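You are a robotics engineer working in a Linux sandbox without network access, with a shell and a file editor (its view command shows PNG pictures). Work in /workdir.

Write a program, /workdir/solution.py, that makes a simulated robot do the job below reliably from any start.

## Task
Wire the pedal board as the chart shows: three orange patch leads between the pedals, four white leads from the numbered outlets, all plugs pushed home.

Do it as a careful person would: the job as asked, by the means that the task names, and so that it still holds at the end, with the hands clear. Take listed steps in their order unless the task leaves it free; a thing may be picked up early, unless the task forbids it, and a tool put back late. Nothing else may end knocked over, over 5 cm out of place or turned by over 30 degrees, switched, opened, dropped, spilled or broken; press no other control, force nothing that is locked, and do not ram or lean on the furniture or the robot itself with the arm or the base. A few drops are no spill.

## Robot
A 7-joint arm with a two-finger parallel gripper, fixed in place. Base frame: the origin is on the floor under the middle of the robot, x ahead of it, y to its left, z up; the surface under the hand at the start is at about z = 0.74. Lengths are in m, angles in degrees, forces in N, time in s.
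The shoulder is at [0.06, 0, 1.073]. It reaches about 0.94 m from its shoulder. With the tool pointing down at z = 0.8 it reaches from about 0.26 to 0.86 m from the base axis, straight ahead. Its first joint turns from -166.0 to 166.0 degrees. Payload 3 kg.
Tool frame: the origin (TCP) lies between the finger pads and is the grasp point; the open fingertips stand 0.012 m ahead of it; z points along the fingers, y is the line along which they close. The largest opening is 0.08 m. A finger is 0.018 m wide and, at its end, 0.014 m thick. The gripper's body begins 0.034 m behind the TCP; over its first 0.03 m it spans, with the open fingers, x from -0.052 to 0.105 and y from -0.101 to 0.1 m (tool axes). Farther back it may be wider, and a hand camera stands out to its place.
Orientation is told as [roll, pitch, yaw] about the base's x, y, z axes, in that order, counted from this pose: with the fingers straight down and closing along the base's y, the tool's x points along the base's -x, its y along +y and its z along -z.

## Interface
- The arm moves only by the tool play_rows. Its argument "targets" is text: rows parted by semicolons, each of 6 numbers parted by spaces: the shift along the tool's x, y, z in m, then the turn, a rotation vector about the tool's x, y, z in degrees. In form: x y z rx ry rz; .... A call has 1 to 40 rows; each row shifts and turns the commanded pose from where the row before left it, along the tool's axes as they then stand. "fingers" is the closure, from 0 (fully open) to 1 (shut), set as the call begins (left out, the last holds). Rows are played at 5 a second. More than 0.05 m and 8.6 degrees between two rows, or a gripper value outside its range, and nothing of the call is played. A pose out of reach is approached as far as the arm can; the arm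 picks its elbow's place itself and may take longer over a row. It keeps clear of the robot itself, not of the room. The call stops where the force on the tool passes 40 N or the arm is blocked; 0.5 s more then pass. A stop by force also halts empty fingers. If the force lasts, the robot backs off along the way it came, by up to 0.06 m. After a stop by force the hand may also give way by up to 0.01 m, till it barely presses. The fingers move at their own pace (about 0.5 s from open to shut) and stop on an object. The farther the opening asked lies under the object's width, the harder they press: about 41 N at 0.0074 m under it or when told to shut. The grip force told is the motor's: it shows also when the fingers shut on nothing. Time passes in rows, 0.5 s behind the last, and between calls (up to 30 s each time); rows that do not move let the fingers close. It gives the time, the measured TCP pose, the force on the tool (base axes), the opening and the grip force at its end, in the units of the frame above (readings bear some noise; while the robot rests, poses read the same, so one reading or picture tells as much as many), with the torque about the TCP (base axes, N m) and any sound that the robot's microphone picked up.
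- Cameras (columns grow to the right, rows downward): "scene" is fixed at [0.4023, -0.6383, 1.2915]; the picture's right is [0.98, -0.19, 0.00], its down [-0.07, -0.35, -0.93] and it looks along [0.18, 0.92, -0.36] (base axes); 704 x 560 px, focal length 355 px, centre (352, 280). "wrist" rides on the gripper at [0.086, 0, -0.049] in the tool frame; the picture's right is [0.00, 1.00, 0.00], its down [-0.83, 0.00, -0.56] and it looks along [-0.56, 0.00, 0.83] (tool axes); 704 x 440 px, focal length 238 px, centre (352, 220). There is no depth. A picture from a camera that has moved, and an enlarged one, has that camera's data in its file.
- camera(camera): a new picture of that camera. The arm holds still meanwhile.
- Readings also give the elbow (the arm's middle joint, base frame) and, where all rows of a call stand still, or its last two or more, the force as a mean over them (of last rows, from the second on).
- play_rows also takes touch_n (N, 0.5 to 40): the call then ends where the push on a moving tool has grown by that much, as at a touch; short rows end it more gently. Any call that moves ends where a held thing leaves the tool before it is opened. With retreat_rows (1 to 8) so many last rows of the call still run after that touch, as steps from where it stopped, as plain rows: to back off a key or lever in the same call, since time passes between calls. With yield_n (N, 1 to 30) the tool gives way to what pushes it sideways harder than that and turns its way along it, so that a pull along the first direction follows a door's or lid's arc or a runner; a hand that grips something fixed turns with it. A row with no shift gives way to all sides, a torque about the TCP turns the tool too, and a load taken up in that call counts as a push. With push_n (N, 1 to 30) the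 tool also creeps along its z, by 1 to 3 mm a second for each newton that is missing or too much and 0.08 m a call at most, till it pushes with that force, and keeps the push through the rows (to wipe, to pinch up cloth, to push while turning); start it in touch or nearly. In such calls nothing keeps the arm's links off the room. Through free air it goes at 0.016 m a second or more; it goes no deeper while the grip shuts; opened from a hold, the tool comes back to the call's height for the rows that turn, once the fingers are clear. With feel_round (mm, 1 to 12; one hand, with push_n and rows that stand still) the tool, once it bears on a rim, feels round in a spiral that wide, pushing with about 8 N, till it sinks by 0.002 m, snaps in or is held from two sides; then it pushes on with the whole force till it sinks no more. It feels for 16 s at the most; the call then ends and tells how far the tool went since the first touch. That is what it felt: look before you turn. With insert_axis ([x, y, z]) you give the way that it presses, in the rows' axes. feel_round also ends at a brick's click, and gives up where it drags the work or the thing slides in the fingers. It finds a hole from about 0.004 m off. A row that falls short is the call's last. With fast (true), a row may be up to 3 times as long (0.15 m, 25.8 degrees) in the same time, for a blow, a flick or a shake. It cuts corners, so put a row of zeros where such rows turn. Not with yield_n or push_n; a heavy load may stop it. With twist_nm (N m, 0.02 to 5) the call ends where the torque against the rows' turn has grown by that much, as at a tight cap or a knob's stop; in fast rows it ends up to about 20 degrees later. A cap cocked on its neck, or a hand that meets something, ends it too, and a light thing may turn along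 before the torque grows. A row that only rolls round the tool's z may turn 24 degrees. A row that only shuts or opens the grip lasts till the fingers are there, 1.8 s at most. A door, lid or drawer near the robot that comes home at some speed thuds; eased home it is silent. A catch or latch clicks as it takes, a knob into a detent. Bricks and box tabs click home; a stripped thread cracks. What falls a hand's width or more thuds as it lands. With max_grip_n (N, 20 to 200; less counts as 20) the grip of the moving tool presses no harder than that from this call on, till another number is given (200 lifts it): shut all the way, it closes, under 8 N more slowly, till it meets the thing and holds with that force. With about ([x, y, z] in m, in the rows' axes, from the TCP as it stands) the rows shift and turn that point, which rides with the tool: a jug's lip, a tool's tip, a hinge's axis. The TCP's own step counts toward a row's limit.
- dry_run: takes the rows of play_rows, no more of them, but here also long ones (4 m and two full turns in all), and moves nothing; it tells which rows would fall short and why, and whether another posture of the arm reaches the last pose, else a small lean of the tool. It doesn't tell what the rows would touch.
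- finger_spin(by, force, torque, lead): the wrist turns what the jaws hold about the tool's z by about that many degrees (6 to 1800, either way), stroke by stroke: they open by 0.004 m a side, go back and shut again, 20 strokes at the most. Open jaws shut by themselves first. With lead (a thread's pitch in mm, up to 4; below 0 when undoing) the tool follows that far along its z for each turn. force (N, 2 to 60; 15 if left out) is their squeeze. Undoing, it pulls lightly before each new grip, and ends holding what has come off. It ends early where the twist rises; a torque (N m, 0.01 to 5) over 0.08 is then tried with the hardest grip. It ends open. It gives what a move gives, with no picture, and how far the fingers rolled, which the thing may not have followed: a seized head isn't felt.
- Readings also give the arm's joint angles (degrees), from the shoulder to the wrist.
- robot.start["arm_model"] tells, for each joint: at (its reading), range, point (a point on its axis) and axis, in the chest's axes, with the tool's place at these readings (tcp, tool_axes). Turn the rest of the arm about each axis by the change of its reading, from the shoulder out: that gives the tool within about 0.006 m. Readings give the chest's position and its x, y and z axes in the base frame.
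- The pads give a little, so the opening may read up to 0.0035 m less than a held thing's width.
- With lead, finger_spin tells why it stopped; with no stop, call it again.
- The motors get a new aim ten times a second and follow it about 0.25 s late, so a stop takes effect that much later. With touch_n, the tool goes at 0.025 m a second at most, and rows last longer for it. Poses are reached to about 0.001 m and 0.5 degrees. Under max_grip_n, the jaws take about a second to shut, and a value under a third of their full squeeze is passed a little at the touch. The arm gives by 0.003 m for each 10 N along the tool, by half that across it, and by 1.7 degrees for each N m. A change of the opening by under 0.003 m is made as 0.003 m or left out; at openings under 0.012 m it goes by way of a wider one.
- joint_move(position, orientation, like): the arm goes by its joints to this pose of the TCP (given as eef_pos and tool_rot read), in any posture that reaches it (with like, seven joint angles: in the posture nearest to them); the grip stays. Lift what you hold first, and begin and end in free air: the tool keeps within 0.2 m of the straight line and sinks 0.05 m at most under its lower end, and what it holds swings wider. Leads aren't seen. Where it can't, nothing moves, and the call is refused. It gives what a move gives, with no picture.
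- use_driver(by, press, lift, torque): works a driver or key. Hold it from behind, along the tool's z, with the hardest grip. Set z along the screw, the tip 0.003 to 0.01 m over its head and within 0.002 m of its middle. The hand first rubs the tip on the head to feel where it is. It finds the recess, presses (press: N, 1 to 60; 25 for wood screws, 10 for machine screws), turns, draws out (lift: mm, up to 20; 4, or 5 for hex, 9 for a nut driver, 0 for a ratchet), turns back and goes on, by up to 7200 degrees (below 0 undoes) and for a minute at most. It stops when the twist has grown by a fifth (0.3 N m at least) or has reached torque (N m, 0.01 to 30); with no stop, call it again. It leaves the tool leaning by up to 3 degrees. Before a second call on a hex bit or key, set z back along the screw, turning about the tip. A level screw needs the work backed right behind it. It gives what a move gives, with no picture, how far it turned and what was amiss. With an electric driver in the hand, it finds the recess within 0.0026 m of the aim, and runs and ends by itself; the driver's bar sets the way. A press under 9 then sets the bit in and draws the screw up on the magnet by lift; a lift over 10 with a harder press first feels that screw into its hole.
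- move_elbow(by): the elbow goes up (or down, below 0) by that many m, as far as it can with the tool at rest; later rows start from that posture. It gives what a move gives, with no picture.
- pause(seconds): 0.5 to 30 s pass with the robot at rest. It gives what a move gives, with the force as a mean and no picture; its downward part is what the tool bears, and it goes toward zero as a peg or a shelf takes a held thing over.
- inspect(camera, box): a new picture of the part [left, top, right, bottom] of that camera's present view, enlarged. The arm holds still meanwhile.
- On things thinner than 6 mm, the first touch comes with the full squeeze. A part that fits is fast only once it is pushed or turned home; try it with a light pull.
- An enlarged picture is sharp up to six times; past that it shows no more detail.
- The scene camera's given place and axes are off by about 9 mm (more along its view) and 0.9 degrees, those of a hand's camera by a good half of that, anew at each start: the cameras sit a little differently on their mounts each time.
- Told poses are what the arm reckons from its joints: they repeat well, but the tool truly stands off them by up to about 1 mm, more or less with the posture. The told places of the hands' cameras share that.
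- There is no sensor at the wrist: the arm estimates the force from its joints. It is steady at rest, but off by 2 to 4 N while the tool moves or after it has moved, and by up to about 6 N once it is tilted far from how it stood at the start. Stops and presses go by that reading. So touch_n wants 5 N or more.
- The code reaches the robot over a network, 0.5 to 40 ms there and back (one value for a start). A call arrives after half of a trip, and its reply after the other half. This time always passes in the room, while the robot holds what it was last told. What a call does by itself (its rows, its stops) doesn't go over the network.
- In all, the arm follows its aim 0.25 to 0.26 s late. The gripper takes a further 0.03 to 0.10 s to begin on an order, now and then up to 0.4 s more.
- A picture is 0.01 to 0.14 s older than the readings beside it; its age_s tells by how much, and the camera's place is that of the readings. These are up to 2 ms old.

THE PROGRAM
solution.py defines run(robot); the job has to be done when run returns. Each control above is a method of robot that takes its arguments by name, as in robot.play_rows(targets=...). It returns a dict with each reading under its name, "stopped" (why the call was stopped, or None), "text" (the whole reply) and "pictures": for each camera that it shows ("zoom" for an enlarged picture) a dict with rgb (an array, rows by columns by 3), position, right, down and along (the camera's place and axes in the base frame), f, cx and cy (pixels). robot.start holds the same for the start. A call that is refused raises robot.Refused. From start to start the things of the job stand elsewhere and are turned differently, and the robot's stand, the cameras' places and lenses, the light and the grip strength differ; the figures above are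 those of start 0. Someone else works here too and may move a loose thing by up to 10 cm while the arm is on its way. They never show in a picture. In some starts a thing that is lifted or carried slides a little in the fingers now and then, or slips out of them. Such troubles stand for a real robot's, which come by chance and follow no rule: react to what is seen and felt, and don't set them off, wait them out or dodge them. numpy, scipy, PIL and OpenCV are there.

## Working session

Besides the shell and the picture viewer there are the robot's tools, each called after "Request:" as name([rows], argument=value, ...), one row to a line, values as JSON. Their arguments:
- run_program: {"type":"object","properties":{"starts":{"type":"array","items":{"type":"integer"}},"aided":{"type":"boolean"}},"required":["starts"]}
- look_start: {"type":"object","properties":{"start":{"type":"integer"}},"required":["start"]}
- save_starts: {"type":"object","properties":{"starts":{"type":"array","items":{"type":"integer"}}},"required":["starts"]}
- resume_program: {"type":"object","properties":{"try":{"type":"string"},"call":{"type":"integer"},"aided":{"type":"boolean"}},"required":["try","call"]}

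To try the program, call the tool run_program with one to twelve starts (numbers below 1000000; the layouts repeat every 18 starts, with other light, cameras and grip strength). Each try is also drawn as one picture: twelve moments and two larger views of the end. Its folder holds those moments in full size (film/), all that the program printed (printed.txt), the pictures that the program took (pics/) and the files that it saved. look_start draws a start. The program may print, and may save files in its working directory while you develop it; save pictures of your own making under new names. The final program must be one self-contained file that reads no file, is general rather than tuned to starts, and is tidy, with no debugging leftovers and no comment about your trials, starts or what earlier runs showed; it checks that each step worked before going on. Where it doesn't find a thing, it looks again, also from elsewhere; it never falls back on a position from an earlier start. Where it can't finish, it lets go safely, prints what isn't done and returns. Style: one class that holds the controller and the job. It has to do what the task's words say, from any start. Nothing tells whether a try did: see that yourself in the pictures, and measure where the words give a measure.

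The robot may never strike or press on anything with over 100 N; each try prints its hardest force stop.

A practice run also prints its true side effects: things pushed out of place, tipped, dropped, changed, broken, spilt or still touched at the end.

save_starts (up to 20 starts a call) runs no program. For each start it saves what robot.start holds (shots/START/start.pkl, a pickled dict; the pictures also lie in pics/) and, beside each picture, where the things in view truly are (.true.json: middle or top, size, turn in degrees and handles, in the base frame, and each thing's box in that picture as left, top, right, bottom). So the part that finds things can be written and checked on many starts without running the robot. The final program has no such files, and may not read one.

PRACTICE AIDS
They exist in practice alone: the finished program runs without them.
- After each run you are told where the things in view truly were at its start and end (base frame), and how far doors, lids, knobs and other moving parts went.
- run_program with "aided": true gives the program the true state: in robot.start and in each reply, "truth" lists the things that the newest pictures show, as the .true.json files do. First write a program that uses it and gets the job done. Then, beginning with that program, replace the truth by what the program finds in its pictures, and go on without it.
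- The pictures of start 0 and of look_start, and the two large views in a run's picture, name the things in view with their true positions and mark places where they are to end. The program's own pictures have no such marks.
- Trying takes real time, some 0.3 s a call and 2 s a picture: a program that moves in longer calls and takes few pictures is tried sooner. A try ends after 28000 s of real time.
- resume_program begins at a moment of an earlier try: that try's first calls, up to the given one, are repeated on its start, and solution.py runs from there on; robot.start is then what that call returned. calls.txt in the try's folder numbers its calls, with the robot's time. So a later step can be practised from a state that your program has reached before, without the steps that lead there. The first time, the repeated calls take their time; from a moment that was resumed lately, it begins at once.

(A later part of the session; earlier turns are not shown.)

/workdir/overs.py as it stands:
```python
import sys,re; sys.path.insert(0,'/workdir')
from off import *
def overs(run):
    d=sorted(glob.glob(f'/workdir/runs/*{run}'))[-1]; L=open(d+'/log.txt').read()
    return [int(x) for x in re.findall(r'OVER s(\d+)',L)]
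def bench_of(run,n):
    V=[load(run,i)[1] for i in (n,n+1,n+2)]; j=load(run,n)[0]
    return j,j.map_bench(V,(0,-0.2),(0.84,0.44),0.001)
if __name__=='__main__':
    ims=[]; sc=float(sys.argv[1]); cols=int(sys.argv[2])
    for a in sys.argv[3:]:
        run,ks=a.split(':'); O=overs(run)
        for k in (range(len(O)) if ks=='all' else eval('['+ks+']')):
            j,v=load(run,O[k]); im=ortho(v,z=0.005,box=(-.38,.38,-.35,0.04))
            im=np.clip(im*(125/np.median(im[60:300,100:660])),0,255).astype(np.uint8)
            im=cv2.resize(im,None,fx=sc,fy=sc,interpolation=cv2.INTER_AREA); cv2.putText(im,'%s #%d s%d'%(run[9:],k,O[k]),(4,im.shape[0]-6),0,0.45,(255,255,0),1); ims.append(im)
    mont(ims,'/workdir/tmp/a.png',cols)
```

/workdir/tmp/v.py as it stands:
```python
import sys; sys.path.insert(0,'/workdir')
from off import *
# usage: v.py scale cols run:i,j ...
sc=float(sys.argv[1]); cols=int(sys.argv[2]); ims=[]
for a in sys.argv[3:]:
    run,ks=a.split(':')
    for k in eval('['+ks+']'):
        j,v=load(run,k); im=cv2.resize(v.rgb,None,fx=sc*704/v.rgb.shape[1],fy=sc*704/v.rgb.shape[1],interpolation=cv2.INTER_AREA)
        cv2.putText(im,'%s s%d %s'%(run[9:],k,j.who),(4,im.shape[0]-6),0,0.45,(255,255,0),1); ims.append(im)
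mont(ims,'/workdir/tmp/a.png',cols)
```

View /workdir/tmp/a.png

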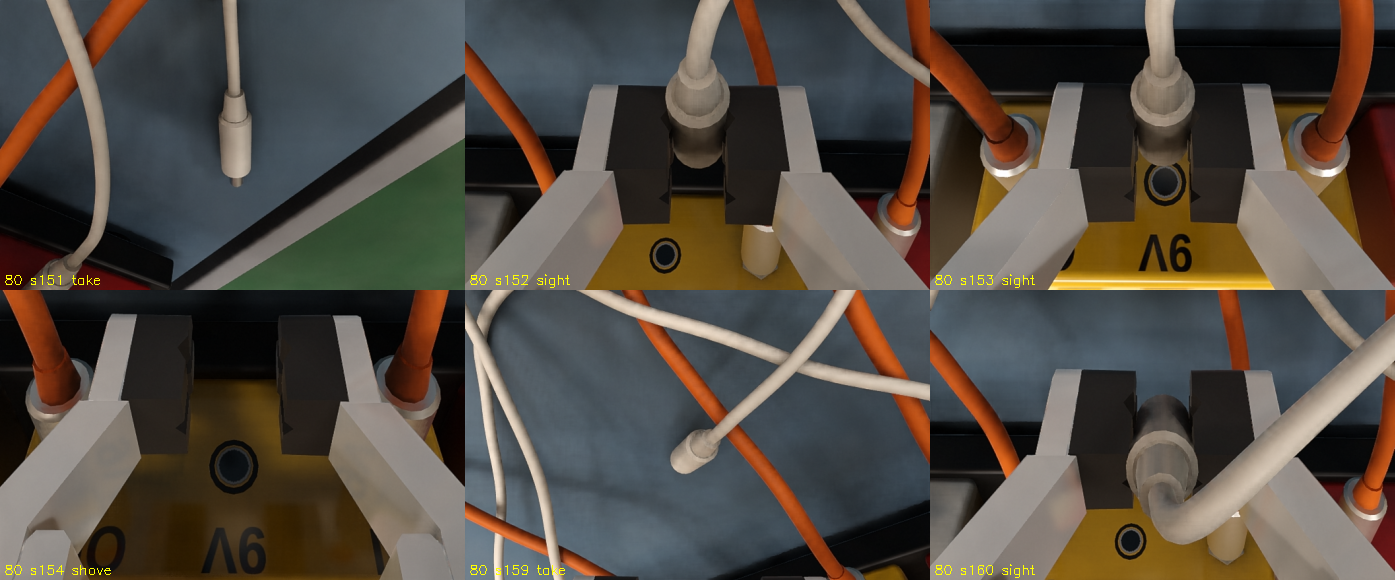

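```bash
cd /workdir && for d in runs/01[0-7]_*; do echo $d $(stat -c %y $d/s000.pkl 2>/dev/null | cut -c6-19) $(stat -c %y $d/log.txt | cut -c12-19) $(grep RESULT $d/log.txt | tail -1); done
```

```text
runs/010_start54 12-28 10:28:18 12:09:32 RESULT 8 False t 854 real 5864
runs/010_start55 12-28 10:27:57 11:25:37 RESULT 7 False t 494 real 3062
runs/010_start56 12-28 10:27:55 11:22:22 RESULT 11 False t 706 real 3210
runs/010_start57 12-28 10:28:16 11:16:54 RESULT 7 True t 415 real 2485
runs/010_start58 12-28 10:27:37 12:26:11 RESULT 9 False t 838 real 6718
runs/010_start59 12-28 10:27:36 11:29:42 RESULT 9 True t 231 real 1328
runs/010_start60 12-28 10:28:18 11:44:04 RESULT 12 False t 620 real 4390
runs/010_start61 12-28 10:27:37 11:47:25 RESULT 1 False t 718 real 4623
runs/010_start62 12-28 10:27:53 11:23:00 RESULT 7 False t 483 real 3198
runs/010_start65 12-28 10:28:18 11:23:41 RESULT 4 False t 621 real 3126
runs/010_start68 12-28 10:27:55 11:21:39 RESULT 8 True t 447 real 2831
runs/010_start71 12-28 10:27:38 11:51:33 RESULT 4 False t 1020 real 4987
runs/011_start73 12-28 12:57:15 13:42:58 RESULT 2 True t 558 real 2708
runs/011_start74 12-28 12:57:15 13:44:07 RESULT 2 True t 618 real 2782
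runs/011_start75 12-28 12:57:15 13:37:45 RESULT 7 True t 543 real 2395
runs/012_start76 12-28 13:51:54 13:52:57
runs/012_start78 12-28 13:51:56 13:53:01
runs/013_start77
runs/014_start77 12-28 14:31:06 14:41:48 RESULT 8 False t 134 real 550
runs/015_start77 12-28 14:57:57 14:59:59
runs/016_start77 12-28 15:01:52 15:04:53
runs/017_start77 12-28 15:06:57 15:52:28 RESULT 2 True t 630 real 2733
runs/017_start79 12-28 15:07:11 16:05:22 RESULT 2 False t 832 real 3489
runs/017_start80 12-28 15:07:12 16:14:13 RESULT 4 False t 948 real 4011
runs/017_start81 12-28 15:06:56 15:47:32 RESULT 2 True t 523 real 2355
runs/017_start82 12-28 15:06:55 15:48:07 RESULT 7 True t 559 real 2403
runs/017_start83 12-28 15:06:54 15:55:54 RESULT 11 True t 595 real 2891
stat: cannot statx 'runs/013_start77/log.txt': No such file or directory
grep: runs/013_start77/log.txt: No such file or directory
```

```bash
cd /workdir && python3 overs.py 0.46 4 017_start77:all 017_start83:all
```

```text
(no output)
```

View /workdir/tmp/a.png

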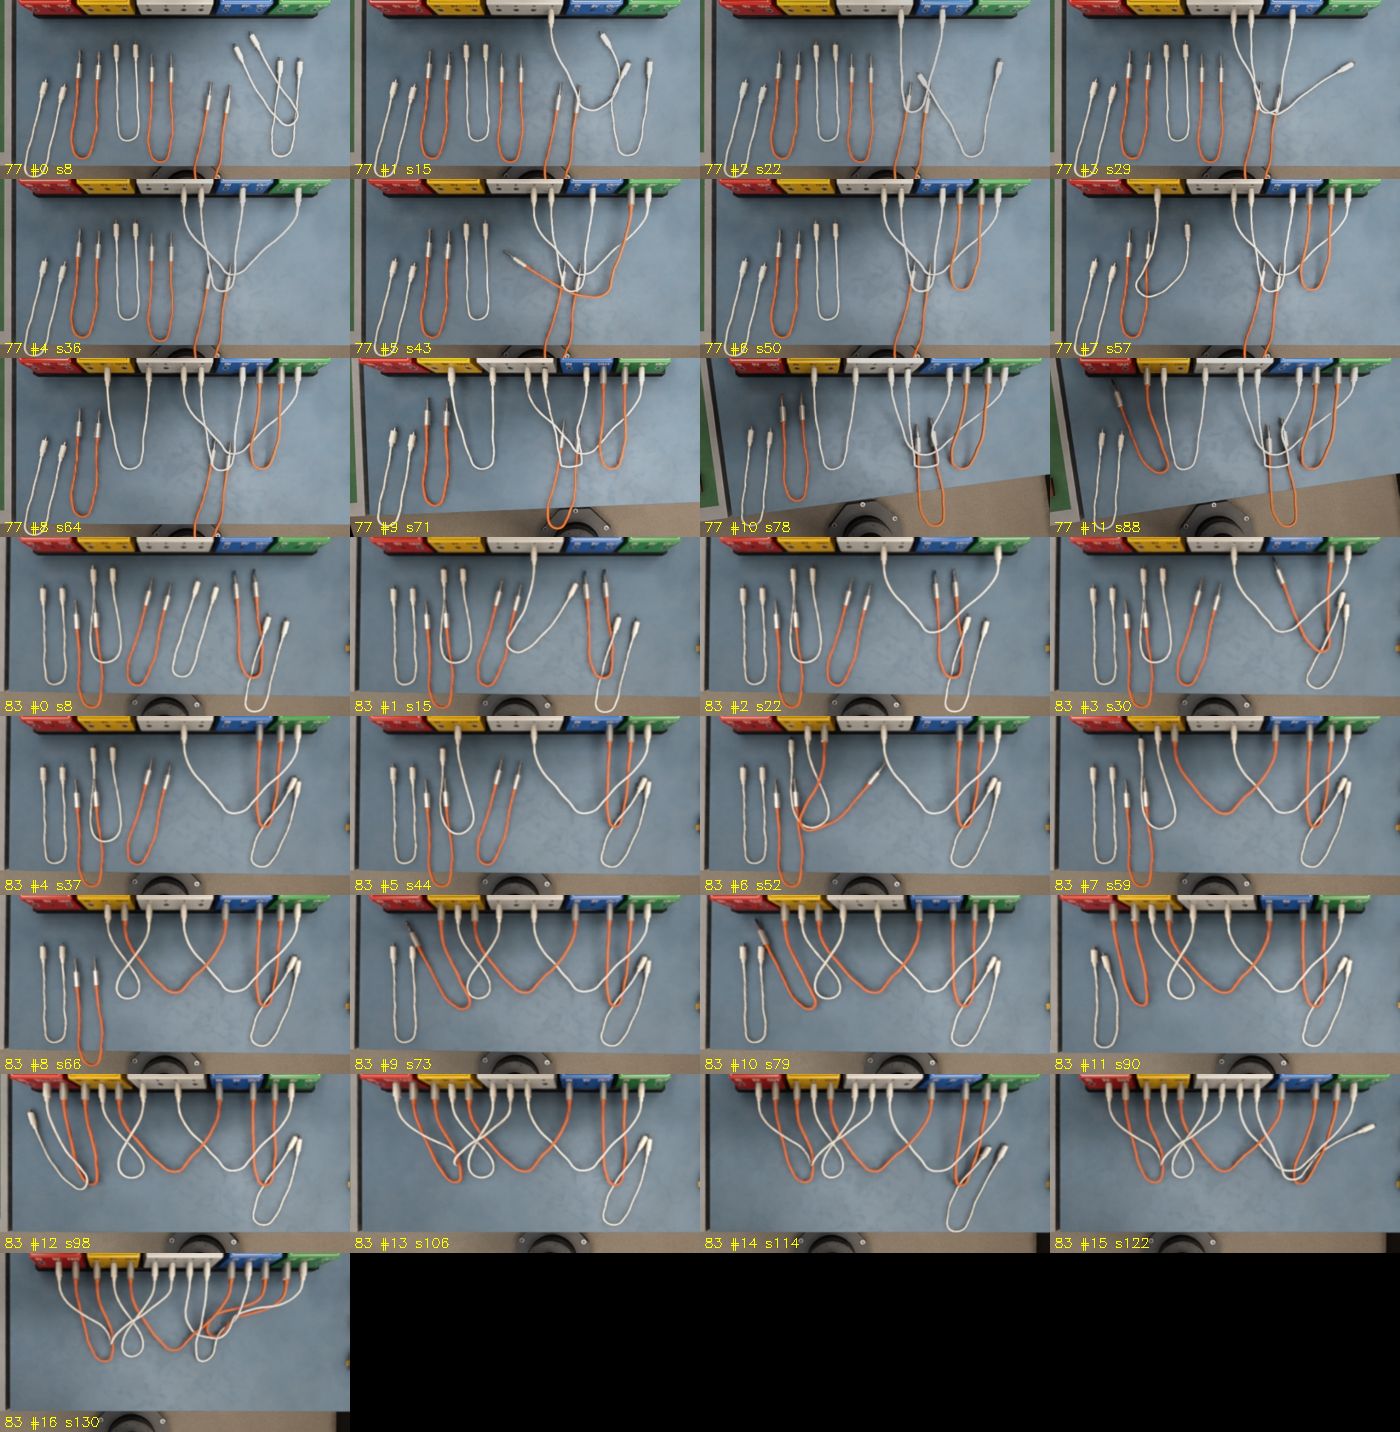

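```bash
cd /workdir && awk '/^OVER s64/,/^OVER s78/' runs/017_start77/log.txt | sed 's/stopped in row \([0-9]*\): the force on the tool changed by as much a/TOUCH\1/' | cut -c1-190 | head -90; python3 tmp/v.py 0.66 3 017_start77:67,68,69,74,75,76
```

```text
OVER s64 pa(81,-176,6.5|-10 m0.84)-pa(116,-188,6.5|-9 m0.75):7 pa(-209,-114,6.5|-4 m0.91)-pa(-168,-117,6.5|-4 m0.92):7 po(-286,-150,5.5|-13 m0.94)-po(-245,-161,5.5|-13 m0.93):7 
STEP take pa(116,-188,6.5|-9 m0.75) -> 10 cost 6.0 s67 cpu 20.4
    [look_close] t383 n6 at [ 115.8 -117.5  129.2] err [ 0.1 -0.1 -1.2] 0.1 F [-2. -0. -1.] gap 15.6 q4 99 r42
    shot 67 look_close
  close pa(115,-187,6.5|-8 m0.82)
  plan cost 6.7 lean 0 skew 0 slide 0 open 21 back 51 ENTRY [-15.  10.]
    [take] t386 n4 at [ 114.3 -188.7   76.7] err [-0.2 -0.  -0.6] 0.2 F [-0. -1.  2.] gap 20.7 q4 129 r7
    shot 68 take
  lying pa(114,-186,5.3|-7,1 m0.48)
  plan cost 6.8 lean 0 skew -0 slide 0 open 21 back 51 ENTRY [-15.  10.]
    [land] t390 n2 at [  99.  -177.8   70.9] err [-0.1  0.3 -1.4] 0.1 F [-1. -0. -0.] gap 1.2 q4 126 r7
    [land] t390 n2 at [  99.3 -177.9   61.9] err [ 0.1  0.2 -0.1] 0.1 F [-2. -1. -1.] gap 1.2 q4 126 r2
    [land] t392 n1 at [  99.  -178.1   26.3] err [-0.1  0.1  0. ] 0.1 F [-1.  0. -1.] gap 1.2 q4 125 {'touch_n': 9} r6
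    [land] t394 n1 at [ 113.9 -187.3   27.4] err [-0.3  0.9  1.1] 0.4 F [-2.  2.  2.] gap 1.2 q4 127 {'touch_n': 9} r10
    [land] t399 n1 at [ 113.7 -185.9   28.1] err [-0.5  2.2  1.8] 0.8 F [-1.  5.  2.] gap 14.4 q4 127 r36
    [land] t401 n1 at [ 114.2 -183.2   22.2] err [-0.   5.   9.9] 1.0 F [-1. -0.  4.] gap 15.0 q4 126 {'touch_n': 9} TOUCH1 r14
    [let_go] t401 n1 at [ 114.2 -183.2   22.2] err [0.1 4.9 0. ] 1.1 F [-1.  0.  4.] gap 15.0 q4 126 r7
    [rise] t403 n5 at [ 113.4 -185.    98.1] err [-0.1  8.  -1.9] 1.7 F [-3. 18. -4.] gap 15.0 q4 130 r16
  take None gap 15.0
RESULT 10 False t 403 real 1578
    [get_clear] t404 n3 at [ 112.6 -182.3  103.7] err [  -1.    10.7 -136.3] 2.3 F [-0. 11. -2.] gap 15.0 q4 129 {'touch_n': 6} TOUCH1 r11
    [get_clear] t405 n3 at [ 112.  -179.5  112.6] err [  -1.5   13.5 -127.4] 3.0 F [-0.  7. -3.] gap 15.0 q4 129 {'touch_n': 6} TOUCH1 r14
    [get_clear] t406 n3 at [ 111.7 -178.   116. ] err [  -1.9   15.  -124. ] 3.4 F [-0.  8. -4.] gap 15.0 q4 129 {'touch_n': 6} TOUCH1 r11
    [get_clear] t407 n1 at [ 112.6 -180.9  100.6] err [-1.  12.1  0.6] 2.6 F [-1.  3. -0.] gap 15.0 q4 129 r7
    [get_clear] t411 n12 at [ 109.1 -174.4  101. ] err [-4.5 18.6  1. ] 3.6 F [-6. 20. -7.] gap 15.6 q4 128 r31
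    [get_clear] t413 n3 at [ 106.7 -173.   130.1] err [  -6.9   20.  -109.9] 5.3 F [-6. 14. -7.] gap 57.9 q4 129 {'touch_n': 6} TOUCH1 r16
    [get_clear] t414 n3 at [ 104.8 -171.1  136.2] err [  -8.8   21.9 -103.8] 6.3 F [-2.  8. -4.] gap 58.8 q4 130 {'touch_n': 6} TOUCH1 r9
    [get_clear] t415 n3 at [ 102.9 -169.1  142.2] err [-10.6  23.9 -97.8] 7.1 F [-4.  7. -4.] gap 59.1 q4 130 {'touch_n': 6} TOUCH1 r8
    [get_clear] t416 n1 at [ 103.3 -166.3  102.4] err [-10.2  26.7   2.4] 6.5 F [-1. -0.  1.] gap 60.0 q4 128 r5
    [get_clear] t420 n20 at [ 102.8 -166.2  101.6] err [-10.7  26.8   1.6] 6.7 F [-1. -1. -0.] gap 60.0 q4 129 r6
    [get_clear] t427 n3 at [ 114.2 -192.9  240.6] err [0.7 0.2 0.6] 0.2 F [-1.  0. -0.] gap 60.0 q4 127 {'touch_n': 6} r10
    [get_clear] t428 n2 at [ 114.3 -192.9  240.2] err [0.7 0.1 0.2] 0.2 F [-2. -0. -0.] gap 60.0 q4 127 r2
    [look_over] t430 n11 at [   0.2 -108.9  321.6] err [ 0.2 -0.2 -0.7] 0.4 F [-1.  0.  0.] gap 60.0 q4 73 r4
    shot 69 look_over
BOARD moved None [-18.32 -27.97   0.    -2.51]
    [look_over] t432 n2 at [   0.2 -108.2  322.1] err [ 0.2  0.4 -0.2] 0.4 F [-3.  0. -0.] gap 60.0 q4 85 r3
    shot 70 look_over
    [look_over] t433 n4 at [ 120.2 -108.4  322.6] err [0.2 0.2 0.3] 0.3 F [ 0. -1.  2.] gap 60.0 q4 88 r3
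    shot 71 look_over
    shot 72 look_over
    shot 73 look_over
OVER s71 pa(81,-138,6.5|-7 m0.74)-pa(115,-151,6.5|-4 m0.83):10 pa(-213,-89,6.5|-2 m0.91)-pa(-171,-91,6.5|-1 m0.91):6 po(-288,-129,5.5|-8 m0.94)-po(-247,-139,5.5|-8 m0.91):7 
STEP take pa(81,-138,6.5|-7 m0.74) -> 5 cost 9.8 s74 cpu 22.7
    [look_close] t462 n6 at [ 80.8 -67.7 130.3] err [ 0.2 -0.2 -0.1] 0.4 F [-1. -1. -1.] gap 60.0 q4 95 r44
    shot 74 look_close
  close pa(80,-139,6.5|-7 m0.69)
  plan cost 12.7 lean -6 skew 0 slide -40 open 13 back 51
    [take] t464 n3 at [  80.4 -141.3   78.9] err [ 0.2 -0.9  0.7] 0.4 F [-2. -1.  0.] gap 12.9 q4 122 r3
    shot 75 take
  lying pa(80,-139,5.9|-7,1 m0.38)
  plan cost 12.9 lean -6 skew 0 slide -40 open 13 back 51
    [land] t465 n2 at [  84.8 -100.    62. ] err [-0.1  0.5  0. ] 0.3 F [-1.  3.  0.] gap 12.9 q4 112 r3
    [land] t468 n1 at [ 84.4 -99.5  16.4] err [-0.4  1.   1.6] 0.2 F [-2.  1.  6.] gap 13.2 q4 111 {'touch_n': 9} r23
    [take] t469 n1 at [ 84.2 -99.3  17.2] err [-0.7  1.2  2.4] 0.2 F [ 0. -1.  1.] gap 21.0 q4 111 r18
    [take] t472 n1 at [  79.9 -138.2   16.2] err [0.2 2.  1.4] 0.4 F [-2.  2.  4.] gap 21.0 q4 119 {'touch_n': 12} r33
    [take] t473 n1 at [  79.5 -138.3   15.9] err [-0.2  1.9  2.7] 0.4 F [-2.  3.  5.] gap 21.0 q4 119 {'touch_n': 9} r7
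    [grip] t474 n1 at [  78.6 -137.4   15.7] err [-1.1  2.8  2.5] 0.5 F [-3.  3.  3.] gap 10.8 q4 119 r14
    [draw_out] t475 n2 at [  79.2 -138.8   15.8] err [ 6.1 52.  -2.4] 0.7 F [-2.  2.  0.] gap 10.8 q4 120 {'touch_n': 6} TOUCH1 r9
    [draw_out] t477 n2 at [  76.5 -148.9   19.3] err [ 3.4 41.9  1.1] 1.3 F [-1.  4.  2.] gap 10.8 q4 122 {'touch_n': 6} TOUCH1 r16
    [draw_out] t478 n1 at [  76.5 -151.    22.2] err [ 3.3 39.8  4. ] 1.7 F [-0.  6.  2.] gap 10.8 q4 123 {'touch_n': 6} TOUCH1 r9
    [put_down] t479 n4 at [  71.5 -190.6   81.4] err [-1.5 -1.7  6.4] 1.6 F [-1.  4. -1.] gap 10.8 q4 133 r12
    [land] t480 n2 at [  72.8 -189.3   61.6] err [-0.1 -0.4 -0.4] 0.4 F [-2.  1.  0.] gap 10.8 q4 131 r8
    [land] t482 n1 at [  72.5 -188.7   18.1] err [-0.5  0.2  0.2] 0.2 F [-3.  1.  1.] gap 10.8 q4 130 {'touch_n': 9} r18
    [let_go] t483 n1 at [  72.6 -189.2   18.1] err [-0.4 -0.3  0.2] 0.2 F [-2. -1.  1.] gap 19.5 q4 130 r7
    [rise] t484 n3 at [  73.5 -189.3  100.1] err [ 0.5 -0.4  0.1] 0.2 F [-2.  0. -1.] gap 19.8 q4 132 r6
  take None gap 19.8
RESULT 5 False t 484 real 1987
    [get_clear] t491 n3 at [  72.7 -188.5  240.4] err [-0.2  0.4  0.4] 0.2 F [-1. -1. -2.] gap 19.8 q4 128 {'touch_n': 6} r8
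    [get_clear] t492 n2 at [  73.  -188.6  240.3] err [0.1 0.3 0.3] 0.2 F [-1. -1. -2.] gap 19.8 q4 128 r2
    [look_over] t493 n4 at [   0.1 -108.3  321.7] err [ 0.1  0.4 -0.6] 0.1 F [-2.  1. -0.] gap 19.8 q4 85 r2
    shot 76 look_over
BOARD moved None [-23.88 -15.32   0.    -5.4 ]
    [look_over] t494 n2 at [  -0.3 -108.2  322.2] err [-0.3  0.4 -0.1] 0.4 F [-1. -0.  1.] gap 19.8 q4 92 r3
    shot 77 look_over
    [look_over] t496 n4 at [-120.5 -108.4  321.3] err [-0.5  0.2 -1. ] 0.4 F [-1.  1.  0.] gap 19.8 q4 79 r3
    shot 78 look_over
    shot 79 look_over
    shot 80 look_over
OVER s78 pa(94,-153,6.5|1 m0.79)-pa(129,-148,6.5|4 m0.43):13 pa(-201,-81,6.5|3 m0.92)-pa(-159,-78,6.5|3 m0.91):7 po(-271,-129,5.5|-6 m0.92)-po(-229,-133,5.5|-6 m0.93):7 
```

View /workdir/tmp/a.png

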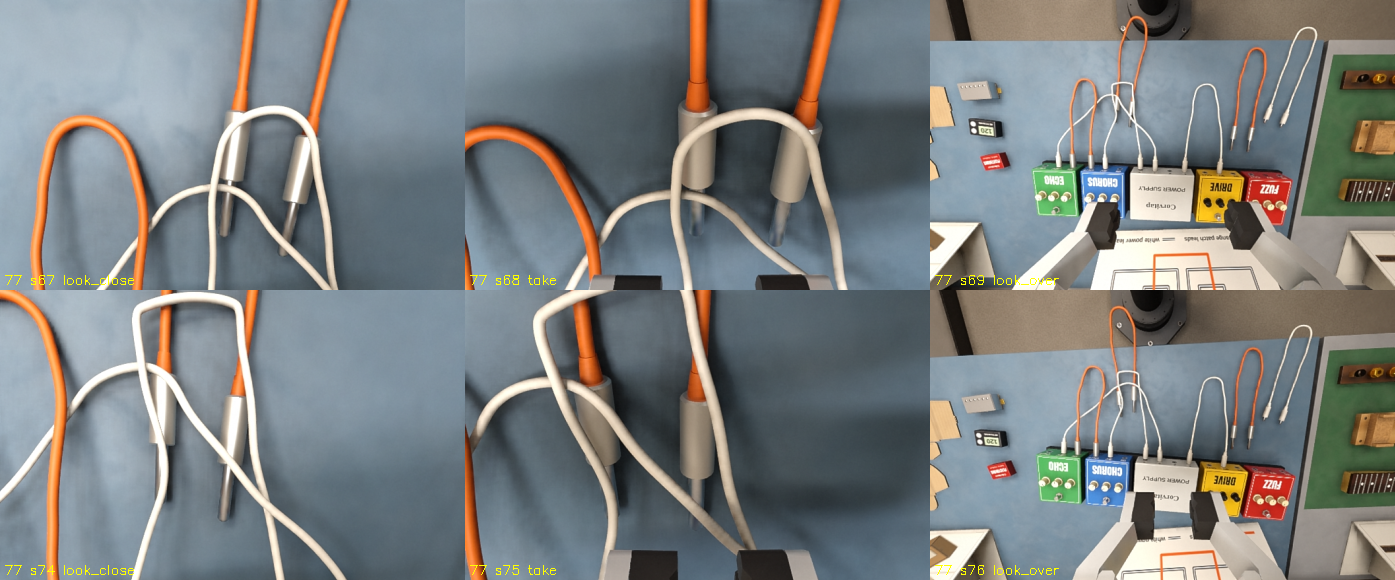

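```bash
cd /workdir && cat > tmp/lg.sh <<'E'
#!/bin/bash
# lg.sh run from to [grep -v pattern]
awk "/^OVER s$2 /,/^OVER s$3 /" runs/*$1/log.txt | sed 's/stopped in row \([0-9]*\): the force on the tool changed by as much a/TOUCH/; s/{.touch_n.: \([0-9]*\)}/tn\1/; s/ q4 [0-9]*//; s/ r[0-9]*$//; s/  */ /g' | grep -v 'shot\|look_over\|look_close' | grep -v "${4:-zzzz}" | cut -c1-170
E
chmod +x tmp/lg.sh; tmp/lg.sh 017_start80 114 117; tmp/lg.sh 017_start80 127 130 'land\|get_cl';  tmp/lg.sh 017_start79 102 107;  tmp/lg.sh 017_start79 137 151 'get_cl'
```

```text
OVER s114 po(-306,-80,5.5|-125 m0.43)-S6:43 
STEP tug po(-306,-80,5.5|-125 m0.43) -> 4 cost 13.0 s117 cpu 0.1
 tug cost 13.2 from [-331. -51. 12.] -7 to [-304. -110. 12.] 38
 [tug] t623 n10 at [-331.1 -50.4 72. ] err [ 0.2 0.7 -0.3] 0.3 F [2. 1. 1.] gap 15.8
 [land] t624 n2 at [-330.7 -50.7 36.7] err [0.6 0.5 0.4] 0.3 F [0. 2. 0.] gap 15.8
 [land] t626 n1 at [-330.8 -50.7 12.2] err [ 0.5 0.4 -0.1] 0.3 F [2. 1. 1.] gap 15.8 tn9
 [tug] t627 n1 at [-330.7 -50.8 12.2] err [ 0.6 0.3 -0.1] 0.3 F [2. 1. 0.] gap 3.2
 [tug] t630 n7 at [-303.8 -110. 26.4] err [0. 0.1 0.1] 0.3 F [-0. 1. 0.] gap 3.2 tn6
 [tug] t631 n1 at [-303.8 -109.7 17.7] err [-0. 0.3 0.4] 0.5 F [ 1. -1. 1.] gap 3.2
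 [tug] t632 n1 at [-303.8 -109.8 17.7] err [-0. 0.2 0.4] 0.5 F [ 1. -1. 1.] gap 15.2
 [tug] t635 n2 at [-303.3 -109.5 67.3] err [ 0.5 0.6 -0. ] 0.5 F [ 1. 0. -1.] gap 15.2 tn6
 [let_go] t636 n1 at [-303.3 -109.5 67.3] err [ 0.5 0.6 -0. ] 0.5 F [ 1. 1. -1.] gap 20.3
 [rise] t636 n2 at [-303.7 -109. 100.3] err [0.1 1.1 0.3] 0.5 F [-0. 2. 1.] gap 20.3
OVER s117 po(-313,-76,5.5|66 m0.00)-S6:7 
OVER s127 po(-306,-80,5.5|-126 m0.46)-S6:44 
STEP tug po(-306,-80,5.5|-126 m0.46) -> 4 cost 18.0 s130 cpu 0.1
 tug cost 6.9 from [-328. -61. 14.] 9 to [-290. -53. 14.] -36
 [tug] t668 n9 at [-328.9 -60. 74.4] err [-0.7 0.7 0.5] 0.4 F [1. 2. 1.] gap 14.3
 [tug] t671 n1 at [-329.1 -60.1 22.8] err [-1. 0.6 0.5] 0.4 F [-0. 1. 1.] gap 14.3
 [tug] t674 n2 at [-328.5 -60.1 72.7] err [-0.4 0.6 0.4] 0.4 F [-1. 1. -0.] gap 14.3 tn6
 [let_go] t675 n1 at [-328.5 -60.1 72.7] err [-0.4 0.6 0.4] 0.4 F [-1. 1. 0.] gap 20.3
 [rise] t676 n2 at [-328.4 -60.1 101.1] err [-0.3 0.6 1.1] 0.4 F [ 1. 1. -1.] gap 20.3
OVER s130 po(-308,-78,5.5|69 m0.00)-S6:7 
OVER s102 pa(-128,-119,6.5|-14 m0.84)-pa(-89,-174,6.5|-16 m0.85):7 po(-142,-50,5.5|29 m0.67)-S4:14 
STEP take po(-142,-50,5.5|29 m0.67) -> 6 cost 6.2 s105 cpu 2.3
 close None
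 take None gap 20.2
RESULT 6 False t 536 real 2155
OVER s107 pa(-128,-120,6.5|-15 m0.85)-pa(-90,-175,6.5|-16 m0.90):7 po(-164,-23,5.5|29 m0.72)-S4:22 
OVER s137 pa(-139,-138,6.5|-4 m0.80)-pa(-77,-157,6.5|-17 m0.86):9 S4-po(-104,-98,5.5|-139 m0.74):40 
STEP tug po(-104,-98,5.5|-139 m0.74) -> 6 cost 13.0 s140 cpu 0.5
 tug cost 5.1 from [-109. -98. 12.] 35 to [-109. -188. 12.] -3
 [tug] t674 n8 at [-108.8 -99. 72.5] err [ 0.1 -0.6 0.2] 0.2 F [-1. 1. 1.] gap 14.4
 [land] t674 n2 at [-119.1 -109.1 72.9] err [-0.2 -0.7 0.6] 0.2 F [0. 2. 2.] gap 2.6
 [land] t675 n2 at [-118.8 -108.7 62.4] err [ 0.1 -0.3 0.4] 0.2 F [-0. 1. 2.] gap 2.6
 [land] t677 n1 at [-118.7 -109.4 26.5] err [ 0.2 -1. 0.2] 0.2 F [1. 2. 3.] gap 2.6 tn9
 [land] t678 n1 at [-109.2 -99.6 26.5] err [-0.3 -1.2 0.2] 0.2 F [-0. -0. -0.] gap 2.6 tn9
 [land] t679 n1 at [-109.4 -99.1 26.7] err [-0.5 -0.7 0.4] 0.2 F [ 0. 0. -0.] gap 13.8
 [land] t680 n1 at [-109.1 -99.3 13.2] err [-0.2 -0.9 0.9] 0.2 F [-1. 0. 2.] gap 13.4 tn9
 [tug] t682 n1 at [-109.1 -99.4 13. ] err [-0.2 -1. 0.7] 0.1 F [-1. 1. 1.] gap 2.6
 [tug] t685 n6 at [-108.8 -142.5 27.2] err [ 0.2 45.9 0.9] 19.4 F [-0. 3. 2.] gap 2.6 tn6 TOUCH
 [tug] t686 n1 at [-108.7 -142.2 27.4] err [0.2 1.5 8.1] 19.7 F [-0. 2. 2.] gap 13.4
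 [tug] t688 n2 at [-108.1 -141.4 73.6] err [0.8 2.3 4.3] 19.8 F [ 1. 5. -0.] gap 14.4 tn6 TOUCH
 [let_go] t689 n1 at [-108.9 -142.3 73.5] err [ 0.1 1.4 -0.1] 19.8 F [-0. 2. 2.] gap 20.5
 [rise] t691 n2 at [-108.8 -141.7 100.2] err [0.1 2. 0.2] 19.8 F [ 1. 6. -2.] gap 19.5
BOARD moved [[0.3, 0.2], [-0.0, 2.9]] [ 1.56 -0.24 0. 0.33]
OVER s142 pa(-136,-114,6.5|5 m0.71)-pa(-51,-158,6.5|-35 m0.71):9 S4-po(408,-70,5.5|97 m0.89):8547 
STEP tug pa(-136,-114,6.5|5 m0.71) -> 3 cost 17.0 s145 cpu 3.6
 tug cost 0.0 from [-137. -167. 12.] -0 to [-206. -225. 12.] -32
 [tug] t730 n10 at [-136.5 -166.1 71.9] err [ 0.4 0.8 -0.4] 0.2 F [0. 2. 2.] gap 14.1
 [land] t731 n2 at [-136.6 -166.5 35.1] err [ 0.3 0.4 -1.2] 0.2 F [0. 3. 1.] gap 14.1
 [land] t732 n1 at [-136.6 -166.7 11.9] err [ 0.3 0.2 -0.4] 0.2 F [-0. 3. 3.] gap 14.1 tn9
 [tug] t734 n1 at [-136.5 -166.7 11.9] err [ 0.4 0.2 -0.4] 0.2 F [-0. 3. 3.] gap 4.2
 [tug] t736 n5 at [-162.3 -188.1 26.2] err [43.5 36.7 -0.1] 19.3 F [1. 3. 1.] gap 4.2 tn6 TOUCH
 [tug] t737 n1 at [-163.4 -188.4 26.3] err [-0.2 0.7 8.7] 19.8 F [-0. 2. 1.] gap 15.4
 [tug] t740 n2 at [-163.4 -188.9 75.5] err [-0.2 0.2 7.9] 19.8 F [-1. 2. -1.] gap 15.4 tn6
 [let_go] t741 n1 at [-163.4 -189. 75.5] err [-0.2 0.1 7.9] 19.8 F [-1. 2. -1.] gap 20.2
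 [rise] t742 n2 at [-163.4 -188.4 108.5] err [-0.2 0.7 8.5] 19.8 F [-1. 2. 0.] gap 20.2
OVER s146 pa(-143,-141,6.5|-6 m0.76)-pa(-53,-156,6.5|-28 m0.83):8 po(-150,-44,5.5|23 m1.00)-S4:20 
STEP take po(-150,-44,5.5|23 m1.00) -> 6 cost 9.7 s149 cpu 2.8
 close po(-150,-45,5.5|22 m1.00)
 plan cost 4.2 lean 12 skew 0 slide 0 open 19 back 12 ENTRY [-0. -5.]
 [take] t759 n5 at [-146. -54.8 78.3] err [ 0. -0.3 -0.6] 0.3 F [0. 3. 2.] gap 20.2
 lying po(-150,-45,4.2|22,0 m0.58)
 plan cost 4.4 lean 15 skew -0 slide 0 open 19 back 12 ENTRY [-0. -5.]
 [land] t763 n2 at [-145.8 -60. 73.5] err [ 0.3 -0.5 -0.7] 0.2 F [1. 2. 1.] gap 2.6
 [land] t764 n2 at [-145.7 -59.8 61.4] err [ 0.4 -0.3 -0.6] 0.2 F [-0. 1. 3.] gap 2.6
 [land] t766 n1 at [-146. -60. 28.2] err [ 0.1 -0.5 0. ] 0.1 F [-2. 3. 3.] gap 2.2 tn9
 [land] t767 n1 at [-145.5 -55.1 27.5] err [ 0.6 -0.6 -0.7] 0.2 F [-2. -1. 2.] gap 2.2 tn9
 [land] t768 n1 at [-148.2 -56.5 27.4] err [-2.1 -2.1 -0.8] 0.2 F [-4. -3. 1.] gap 17.9
 [land] t769 n1 at [-148.7 -56.3 23.8] err [-2.6 -1.8 9.6] 0.5 F [-4. -2. 5.] gap 18.2 tn9 TOUCH
 [let_go] t771 n1 at [-151.8 -58.3 25.7] err [-5.7 -3.9 1.9] 0.9 F [-3. 1. 3.] gap 22.1
 [rise] t772 n3 at [-145.8 -54.7 98.9] err [ 0.3 -0.2 -1.1] 0.4 F [0. 2. 1.] gap 22.7
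 take None gap 22.7
RESULT 6 False t 772 real 3313
OVER s151 pa(-142,-137,6.5|-5 m0.83)-pa(-55,-157,6.5|-28 m0.79):8 po(-151,-45,5.5|24 m0.97)-S4:19 
```

```bash
cd /workdir && awk '/^OVER s88/,0' runs/017_start77/log.txt | sed 's/stopped in row \([0-9]*\): the force on the tool changed by as much a/TOUCH/; s/{.touch_n.: \([0-9]*\)}/tn\1/; s/ q4 [0-9]*//; s/ r[0-9]*$//; s/  */ /g' | grep -v 'shot\|look_\|land\|draw_out\|line_up' | cut -c1-170;  tmp/lg.sh 017_start83 79 90 'land\|draw_out\|line_up\|get_cl' | tail -32
```

```text
OVER s88 pa(96,-153,6.5|1 m0.83)-pa(134,-177,6.5|9 m0.70):23 pa(-231,-49,6.5|18 m0.87)-S3:6 po(-268,-135,5.5|-6 m0.94)-po(-226,-140,5.5|-6 m0.91):7 
STEP take pa(-231,-49,6.5|18 m0.87) -> 2 cost 1.4 s91 cpu 6.9
 close pa(-232,-50,6.5|17 m0.83)
 plan cost 1.0 lean 15 skew 0 slide 0 open 21 back 12
 [take] t592 n4 at [-230.9 -54.5 79.4] err [-0.6 -0.2 0.2] 0.2 F [-1. -1. 1.] gap 20.7
 lying pa(-232,-50,4.7|17,1 m0.63)
 plan cost 1.0 lean 15 skew -0 slide 0 open 21 back 12
 [grip] t596 n1 at [-230.7 -54.4 14.1] err [-0.2 0.2 -0.1] 0.3 F [-0. -0. 1.] gap 11.4
 take held(-1.6,-0.0,10.2 lean 14.0 m0.00) gap 11.4
 sight held(-2.2,0.8,9.8 lean 14.6 m0.70) [0.1, -0.9, 0.0]
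 sight held(-1.1,1.0,9.6 lean 14.8 m0.70) [0.1, 0.9, 0.0]
 lined ('held(-1.7,0.9,9.7 lean 14.7 m0.70)', [0.1, 0.9, 0.0])
 [feed] t603 n1 at [-205.8 -53.6 52. ] err [ 0.2 -0.4 -0.2] 0.4 F [-0. -1. 0.] gap 11.4 tn8
 [feed] t604 n1 at [-206.8 -38.4 52.6] err [-0.6 -2.1 0.3] 0.4 F [ 0. -6. 3.] gap 11.4 tn11
 [press] t605 n1 at [-207.9 -21.8 51. ] err [-1.7 -5.6 -1.3] 0.8 F [ -2. -17. 1.] gap 11.4 tn38
 [press] t606 n1 at [-208.1 -18.5 50.8] err [-1.9 -5.3 -1.5] 0.7 F [ -0. -16. -1.] gap 11.4 tn38
 [press] t607 n1 at [-208.2 -17.4 51.1] err [-2. -6.2 -1.2] 0.7 F [ 0. -16. -0.] gap 11.4 tn38
 [press] t608 n1 at [-207.9 -17.5 51.6] err [-1.7 0.4 -0.7] 0.2 F [-4. 1. -3.] gap 11.4
 [push_in] t609 n1 at [-207.9 -17.4 51.5] err [-1.7 0.5 -0.8] 0.3 F [-0. -2. 0.] gap 18.3
 [shove] t610 n2 at [-207. -51.1 48. ] err [-0.1 -0.2 0.3] 0.3 F [ 0. -1. -1.] gap 18.3
 seated 2 2.8
 [shove] t611 n1 at [-206.8 -51. 47.9] err [ 0.1 -0.5 0.2] 0.3 F [-0. -0. -1.] gap 18.3
 [shove] t613 n1 at [-208.1 -50.4 48.3] err [-1.2 0.1 0.6] 0.2 F [-2. 0. 1.] gap 4.8
 [press] t614 n1 at [-208.9 -46.8 48. ] err [-2. -5.9 0.3] 0.6 F [ -1. -15. 3.] gap 5.7 tn38
 [press] t615 n1 at [-208.9 -44.8 48. ] err [-2. -6.9 0.3] 0.6 F [ -2. -18. 4.] gap 6.0 tn38
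 [press] t616 n1 at [-209.8 -41.3 47.9] err [-2.9 -6.4 0.2] 0.5 F [ -0. -19. 3.] gap 6.0 tn38
 [press] t616 n1 at [-210.1 -39.3 47.9] err [-3.2 -7.4 0.2] 0.6 F [ -2. -19. 4.] gap 6.0 tn38
 [press] t617 n1 at [-210.1 -36.2 48.1] err [-3.2 -7.3 0.4] 0.5 F [ -3. -18. 3.] gap 6.3 tn38
 [press] t618 n1 at [-209.5 -36.1 48.5] err [-2.6 0.5 0.8] 0.1 F [-8. 2. -0.] gap 6.0
 [shove] t619 n1 at [-209.6 -36.2 48.5] err [-2.7 0.4 0.8] 0.1 F [-2. -0. -0.] gap 18.0
 [shove] t620 n2 at [-206.6 -51.3 47.4] err [ 0.3 -0.4 -0.3] 0.1 F [-0. 0. -1.] gap 18.0
 seated 2 -5.3
 [shove] t621 n1 at [-206.8 -42.8 47.7] err [ 0.1 -0.4 0. ] 0.0 F [-2. 1. -0.] gap 18.0
 [shove] t623 n1 at [-209.6 -43. 48.2] err [-2.7 -0.6 0.5] 0.3 F [-5. 0. -0.] gap 4.8
 [press] t624 n1 at [-209.6 -43. 48.1] err [-2.7 -2.1 0.4] 0.3 F [-5. -2. 0.] gap 4.8 tn38
 [press] t624 n1 at [-210. -42.9 47.4] err [-3.1 -5. -0.3] 0.4 F [ -3. -10. 2.] gap 4.8 tn38
 [press] t625 n1 at [-210.4 -42.1 47.6] err [-3.5 -7.2 -0.1] 0.4 F [ -2. -16. 3.] gap 4.8 tn38
 [press] t626 n1 at [-210.1 -38.1 47.8] err [-3.2 -6.2 0.1] 0.7 F [ -4. -17. 3.] gap 5.7 tn38
 [press] t627 n1 at [-210.2 -36.2 47.7] err [-3.3 -7.3 0. ] 0.7 F [ -2. -19. 3.] gap 6.0 tn38
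 [press] t628 n1 at [-209.5 -36.3 48.6] err [-2.6 0.5 0.9] 0.2 F [-6. 0. -1.] gap 6.0
 [shove] t629 n1 at [-209.6 -36.3 48.5] err [-2.7 0.4 0.8] 0.2 F [-1. -1. -0.] gap 18.0
 push True NOT HOME filled
 [rise] t630 n3 at [-206.9 -37. 100.5] err [-0. -0.3 0.5] 0.2 F [ 1. -2. 1.] gap 18.0
RESULT 2 True t 630 real 2733
SEATS s97 [2]
 [stands_out] t631 n3 at [-207.5 -39.8 129.6] err [-0.5 0.2 -0.4] 0.4 F [-0. 1. 0.] gap 80.1
 seated 2 -8.4
 [press] t386 n1 at [-206. -21.2 50.4] err [ 0.2 -6. -1.5] 1.2 F [ -1. -16. 1.] gap 11.5 tn38
 [press] t387 n1 at [-206.3 -18.7 50.5] err [-0.1 -6.5 -1.4] 1.1 F [ -0. -17. 1.] gap 11.5 tn38
 [press] t388 n1 at [-206.3 -16.4 50. ] err [-0.1 -6.2 -1.9] 1.1 F [ 1. -17. 2.] gap 11.5 tn38
 [press] t388 n1 at [-206.2 -16.4 50.1] err [ 0. 0.5 -1.8] 0.7 F [-1. 2. -3.] gap 11.5
 [push_in] t390 n1 at [-206.2 -16.3 50.2] err [-0.1 0.6 -1.7] 0.7 F [-0. 1. 0.] gap 18.1
 [shove] t391 n2 at [-206.9 -50.2 49.2] err [0.1 0.1 0.4] 0.3 F [-2. 1. -1.] gap 18.1
 seated 2 7.5
 [shove] t392 n1 at [-206.5 -53.9 49.5] err [0.5 0.2 0.7] 0.4 F [-2. 2. 1.] gap 18.1
 [shove] t393 n1 at [-206.5 -54. 49.5] err [0.5 0.1 0.7] 0.4 F [-2. 2. 1.] gap 4.8
 [press] t395 n1 at [-206.6 -48. 49. ] err [ 0.4 -7.7 0.2] 1.0 F [ 4. -23. 7.] gap 6.3 tn38
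 [press] t396 n1 at [-206.9 -47. 49.2] err [ 0.1 -9.7 0.4] 1.2 F [ 1. -4. 3.] gap 6.3 tn38 stopped in row 1: the force on the tool passed its limit at 
 [press] t397 n1 at [-207.2 -44.8 49.1] err [ -0.2 -10.5 0.3] 1.4 F [ 1. -4. 2.] gap 6.3 tn38 stopped in row 1: the force on the tool passed its limit at 
 [press] t398 n1 at [-207.5 -40.4 49.3] err [-0.5 -9.1 0.5] 1.4 F [ 1. -5. 4.] gap 6.3 tn38 stopped in row 1: the force on the tool passed its limit at 
 [press] t399 n1 at [-207.7 -38.6 49. ] err [ -0.7 -10.3 0.2] 1.3 F [ 1. -5. 4.] gap 6.3 tn38 stopped in row 1: the force on the tool passed its limit at 
 [press] t400 n1 at [-207.4 -38.9 48.8] err [-0.4 0.2 -0. ] 0.5 F [-1. -1. 3.] gap 6.3
 [shove] t401 n1 at [-206.9 -38.6 47.8] err [ 0.1 0.5 -1. ] 0.2 F [-1. 2. 0.] gap 18.5
 [shove] t402 n2 at [-206.8 -49.9 47.9] err [ 0.2 0.4 -0.9] 0.3 F [-2. 2. -1.] gap 18.5
 seated 2 -1.9
 [shove] t403 n1 at [-207.2 -44.8 47.9] err [-0.2 -0. -0.9] 0.2 F [-2. 1. 1.] gap 18.5
 [shove] t404 n1 at [-207.5 -44.8 47.8] err [-0.5 -0. -1. ] 0.1 F [-1. 1. 1.] gap 5.2
 [press] t405 n1 at [-207.6 -43.6 47.7] err [-0.6 -3.3 -1.1] 0.4 F [ 1. -14. 3.] gap 5.6 tn38
 [press] t406 n1 at [-207.6 -40.9 47.4] err [-0.6 -3.6 -1.4] 0.4 F [ -1. -12. 2.] gap 5.9 tn38
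 [press] t408 n1 at [-207.7 -38.8 47. ] err [-0.7 -4.4 -1.8] 0.5 F [ 0. -15. 3.] gap 6.3 tn38
 [press] t408 n1 at [-207.8 -38.3 46.7] err [-0.8 -6.9 -2.1] 0.7 F [ 0. -24. 5.] gap 6.3 tn38
 [press] t409 n1 at [-207.9 -35.2 47. ] err [-0.9 -6.9 -1.8] 0.7 F [ 1. -23. 5.] gap 6.3 tn38 heard: snap
 [press] t410 n1 at [-207.3 -35.4 47.4] err [-0.3 0.3 -1.4] 0.2 F [-2. -1. -1.] gap 6.3
 [shove] t410 n1 at [-207.3 -35.2 47.9] err [-0.3 0.6 -0.9] 0.2 F [0. 2. 1.] gap 18.5
 push True home filled
 [rise] t412 n3 at [-207.2 -35.4 99.8] err [-0.2 0.3 -0.2] 0.2 F [-1. 2. -0.] gap 18.5
RESULT 2 True t 412 real 1737
BOARD moved [[-0.4, 5.8], [-0.8, -0.7]] [ 1.15 2.51 0. -0.78]
OVER s90 po(257,-108,5.5|-30 m0.89)-po(270,-115,5.5|-11 m0.90):10 po(-286,-92,5.5|5 m0.98)-po(-260,-105,5.5|19 m1.00):7 
```

```bash
cd /workdir && cat > tmp/press.py <<'E'
import re,sys,glob
for d in sorted(glob.glob('/workdir/runs/'+sys.argv[1])):
    out=[];cur=None
    for l in open(d+'/log.txt'):
        m=re.match(r'STEP take (..).* -> (\d+)',l)
        if m: cur=[m.group(1),m.group(2),[]]; out.append(cur)
        m=re.search(r'\[(press|feed)\].* at \[(.*?)\] err \[(.*?)\].* F \[(.*?)\]',l)
        if m and cur and 'touch_n' in l and (m.group(1)=='press' or 'snap' in l):
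            e=float(m.group(3).split()[1]); F=float(m.group(4).split()[1])
            cur[2].append('%d%s%s'%(-F,'!' if 'limit' in l else '','*' if 'snap' in l else ''))
        m=re.match(r'  seated \d+ (\S+)',l)
        if m and cur and cur[2] and '*' not in cur[2][-1]: cur[2].append('<%s>'%m.group(1))
    print(d[-11:],' | '.join('%s:%s'%(c[1],','.join(c[2])) for c in out if c[2] and c[0]==sys.argv[2]))
E
python3 tmp/press.py '01[17]_*' pa; python3 tmp/press.py '01[17]_*' po
cat > tmp/takes.py <<'E'
import re,sys,glob,numpy as np
rows=[]
for d in sorted(glob.glob('/workdir/runs/'+sys.argv[1])):
    for blk in open(d+'/log.txt').read().split('STEP take')[1:]:
        blk=blk.split('\nOVER')[0]
        p=re.findall(r'  plan cost (\S+).*',blk); e=re.findall(r'  plan (.*)',blk)
        if len(p)==2 and '[land]' in blk: rows.append((float(p[1]),'ENTRY' in e[1],not re.search(r'slide -?0 ',e[1]),bool(re.search(r'RESULT \d+ True',blk))))
r=np.array(rows,float)
for lo,hi in((0,2),(2,4),(4,6),(6,8),(8,11),(11,40)):
    s=r[(r[:,0]>=lo)&(r[:,0]<hi)]; print(lo,hi,'plain %d/%d'%(s[(s[:,1]+s[:,2])==0,3].sum(),((s[:,1]+s[:,2])==0).sum()),'entry %d/%d'%(s[s[:,1]>0,3].sum(),s[:,1].sum()),'slide %d/%d'%(s[s[:,2]>0,3].sum(),s[:,2].sum()))
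E
python3 tmp/takes.py '01[17]_*'
```

```text
011_start73 3:11,12* | 13:14,15,15* | 12:15,14* | 5:16,17,16,<9.7>,30,20,27,35,34* | 10:12,15* | 3:14,12,12,<1.7>,15,15* | 2:21*
011_start74 12:14,14,14,<8.8>,16,16,20* | 5:14,14,14,<7.1>,15,13,16* | 10:19,18,19,<7.9>,21,24,21* | 13:11,15* | 3:8* | 2:22,21,19,<9.8>,21,21,20*
011_start75 3:13,14* | 2:10* | 12:19,20,21,<8.1>,22,25,25,28* | 13:11* | 10:10* | 5:21,19,20,<4.2>,22,23,24*
017_start77 13:9* | 12:13,13* | 3:16,16,16,<11.1>,18,18,18,19,22* | 2:17,16,16,<2.8>,15,18,19,19,18,<-5.3>,2,10,16,17,19,<-8.4>
017_start79 13:14,13,14,<8.0>,23,20,27,27* | 12:11* | 5:15,15,14,<9.7>,28,21,25,30* | 10:14,20*
017_start80 2:16,14,13,<3.9>,16,19,21* | 3:19,18,18,<5.4>,16,23,25,29,30* | 12:15,16,15,<9.4>,16,19* | 13:12,13* | 10:14,14,14,<0.7>,17* | 5:13,15,14,<2.4>,16,20,26,36,7!*
017_start81 13:14,15,14* | 12:18,17,17,<4.3>,15,16,18* | 5:22,22,21,<9.4>,16,17,21* | 10:11* | 3:13,17* | 2:18*
017_start82 13:9,11* | 12:6,12* | 2:10* | 3:9* | 10:13,13* | 5:12,15*
017_start83 13:16,18,17,<6.0>,19,22,24* | 12:9* | 5:15,14,14,<9.9>,14,15,19* | 10:7,10* | 3:8,11* | 2:16,17,17,<7.5>,23,4!,4!,5!,5!,<-1.9>,14,12,15,24,23*
011_start73 6:17,14* | 4:12,14* | 14:12,14* | 7:12,15* | 1:16,16* | 9:15,17* | 11:19,19* | 8:9,15*
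011_start74 7:12* | 1:10,13* | 11:10* | 9:14,16* | 14:13* | 8:9,13* | 6:13* | 4:11,17*
011_start75 6:13* | 14:13,15* | 9:12* | 1:8* | 11:13* | 4:12,15* | 8:11* | 7:17,18*
017_start77 9:3* | 11:9,14* | 8:12,16* | 14:15,17* | 4:11* | 6:19,16*
017_start79 14:15,15* | 11:14,17* | 9:10* | 4:9* | 1:10* | 7:14,13* | 8:11,11*
017_start80 7:17,15* | 1:18,16* | 11:10,14* | 9:12,15* | 14:11,15* | 8:11* | 6:12* | 6:11,12* | 4:24,20,20,<None>
017_start81 6:16* | 4:9* | 11:12* | 9:16,18* | 14:13* | 8:11* | 1:6* | 7:9,13*
017_start82 14:12,15* | 1:10,16* | 9:16,13* | 11:10* | 6:12,13* | 4:7* | 8:12,14* | 7:9*
017_start83 8:11,14* | 14:8,8* | 4:8* | 6:13,14* | 1:8,8* | 7:14,12* | 9:15,14* | 11:7,8*
0 2 plain 97/102 entry 1/1 slide 0/0
2 4 plain 12/14 entry 1/1 slide 0/0
4 6 plain 2/3 entry 2/4 slide 3/3
6 8 plain 0/0 entry 1/2 slide 1/2
8 11 plain 0/0 entry 0/0 slide 0/1
11 40 plain 0/1 entry 0/0 slide 0/2
```

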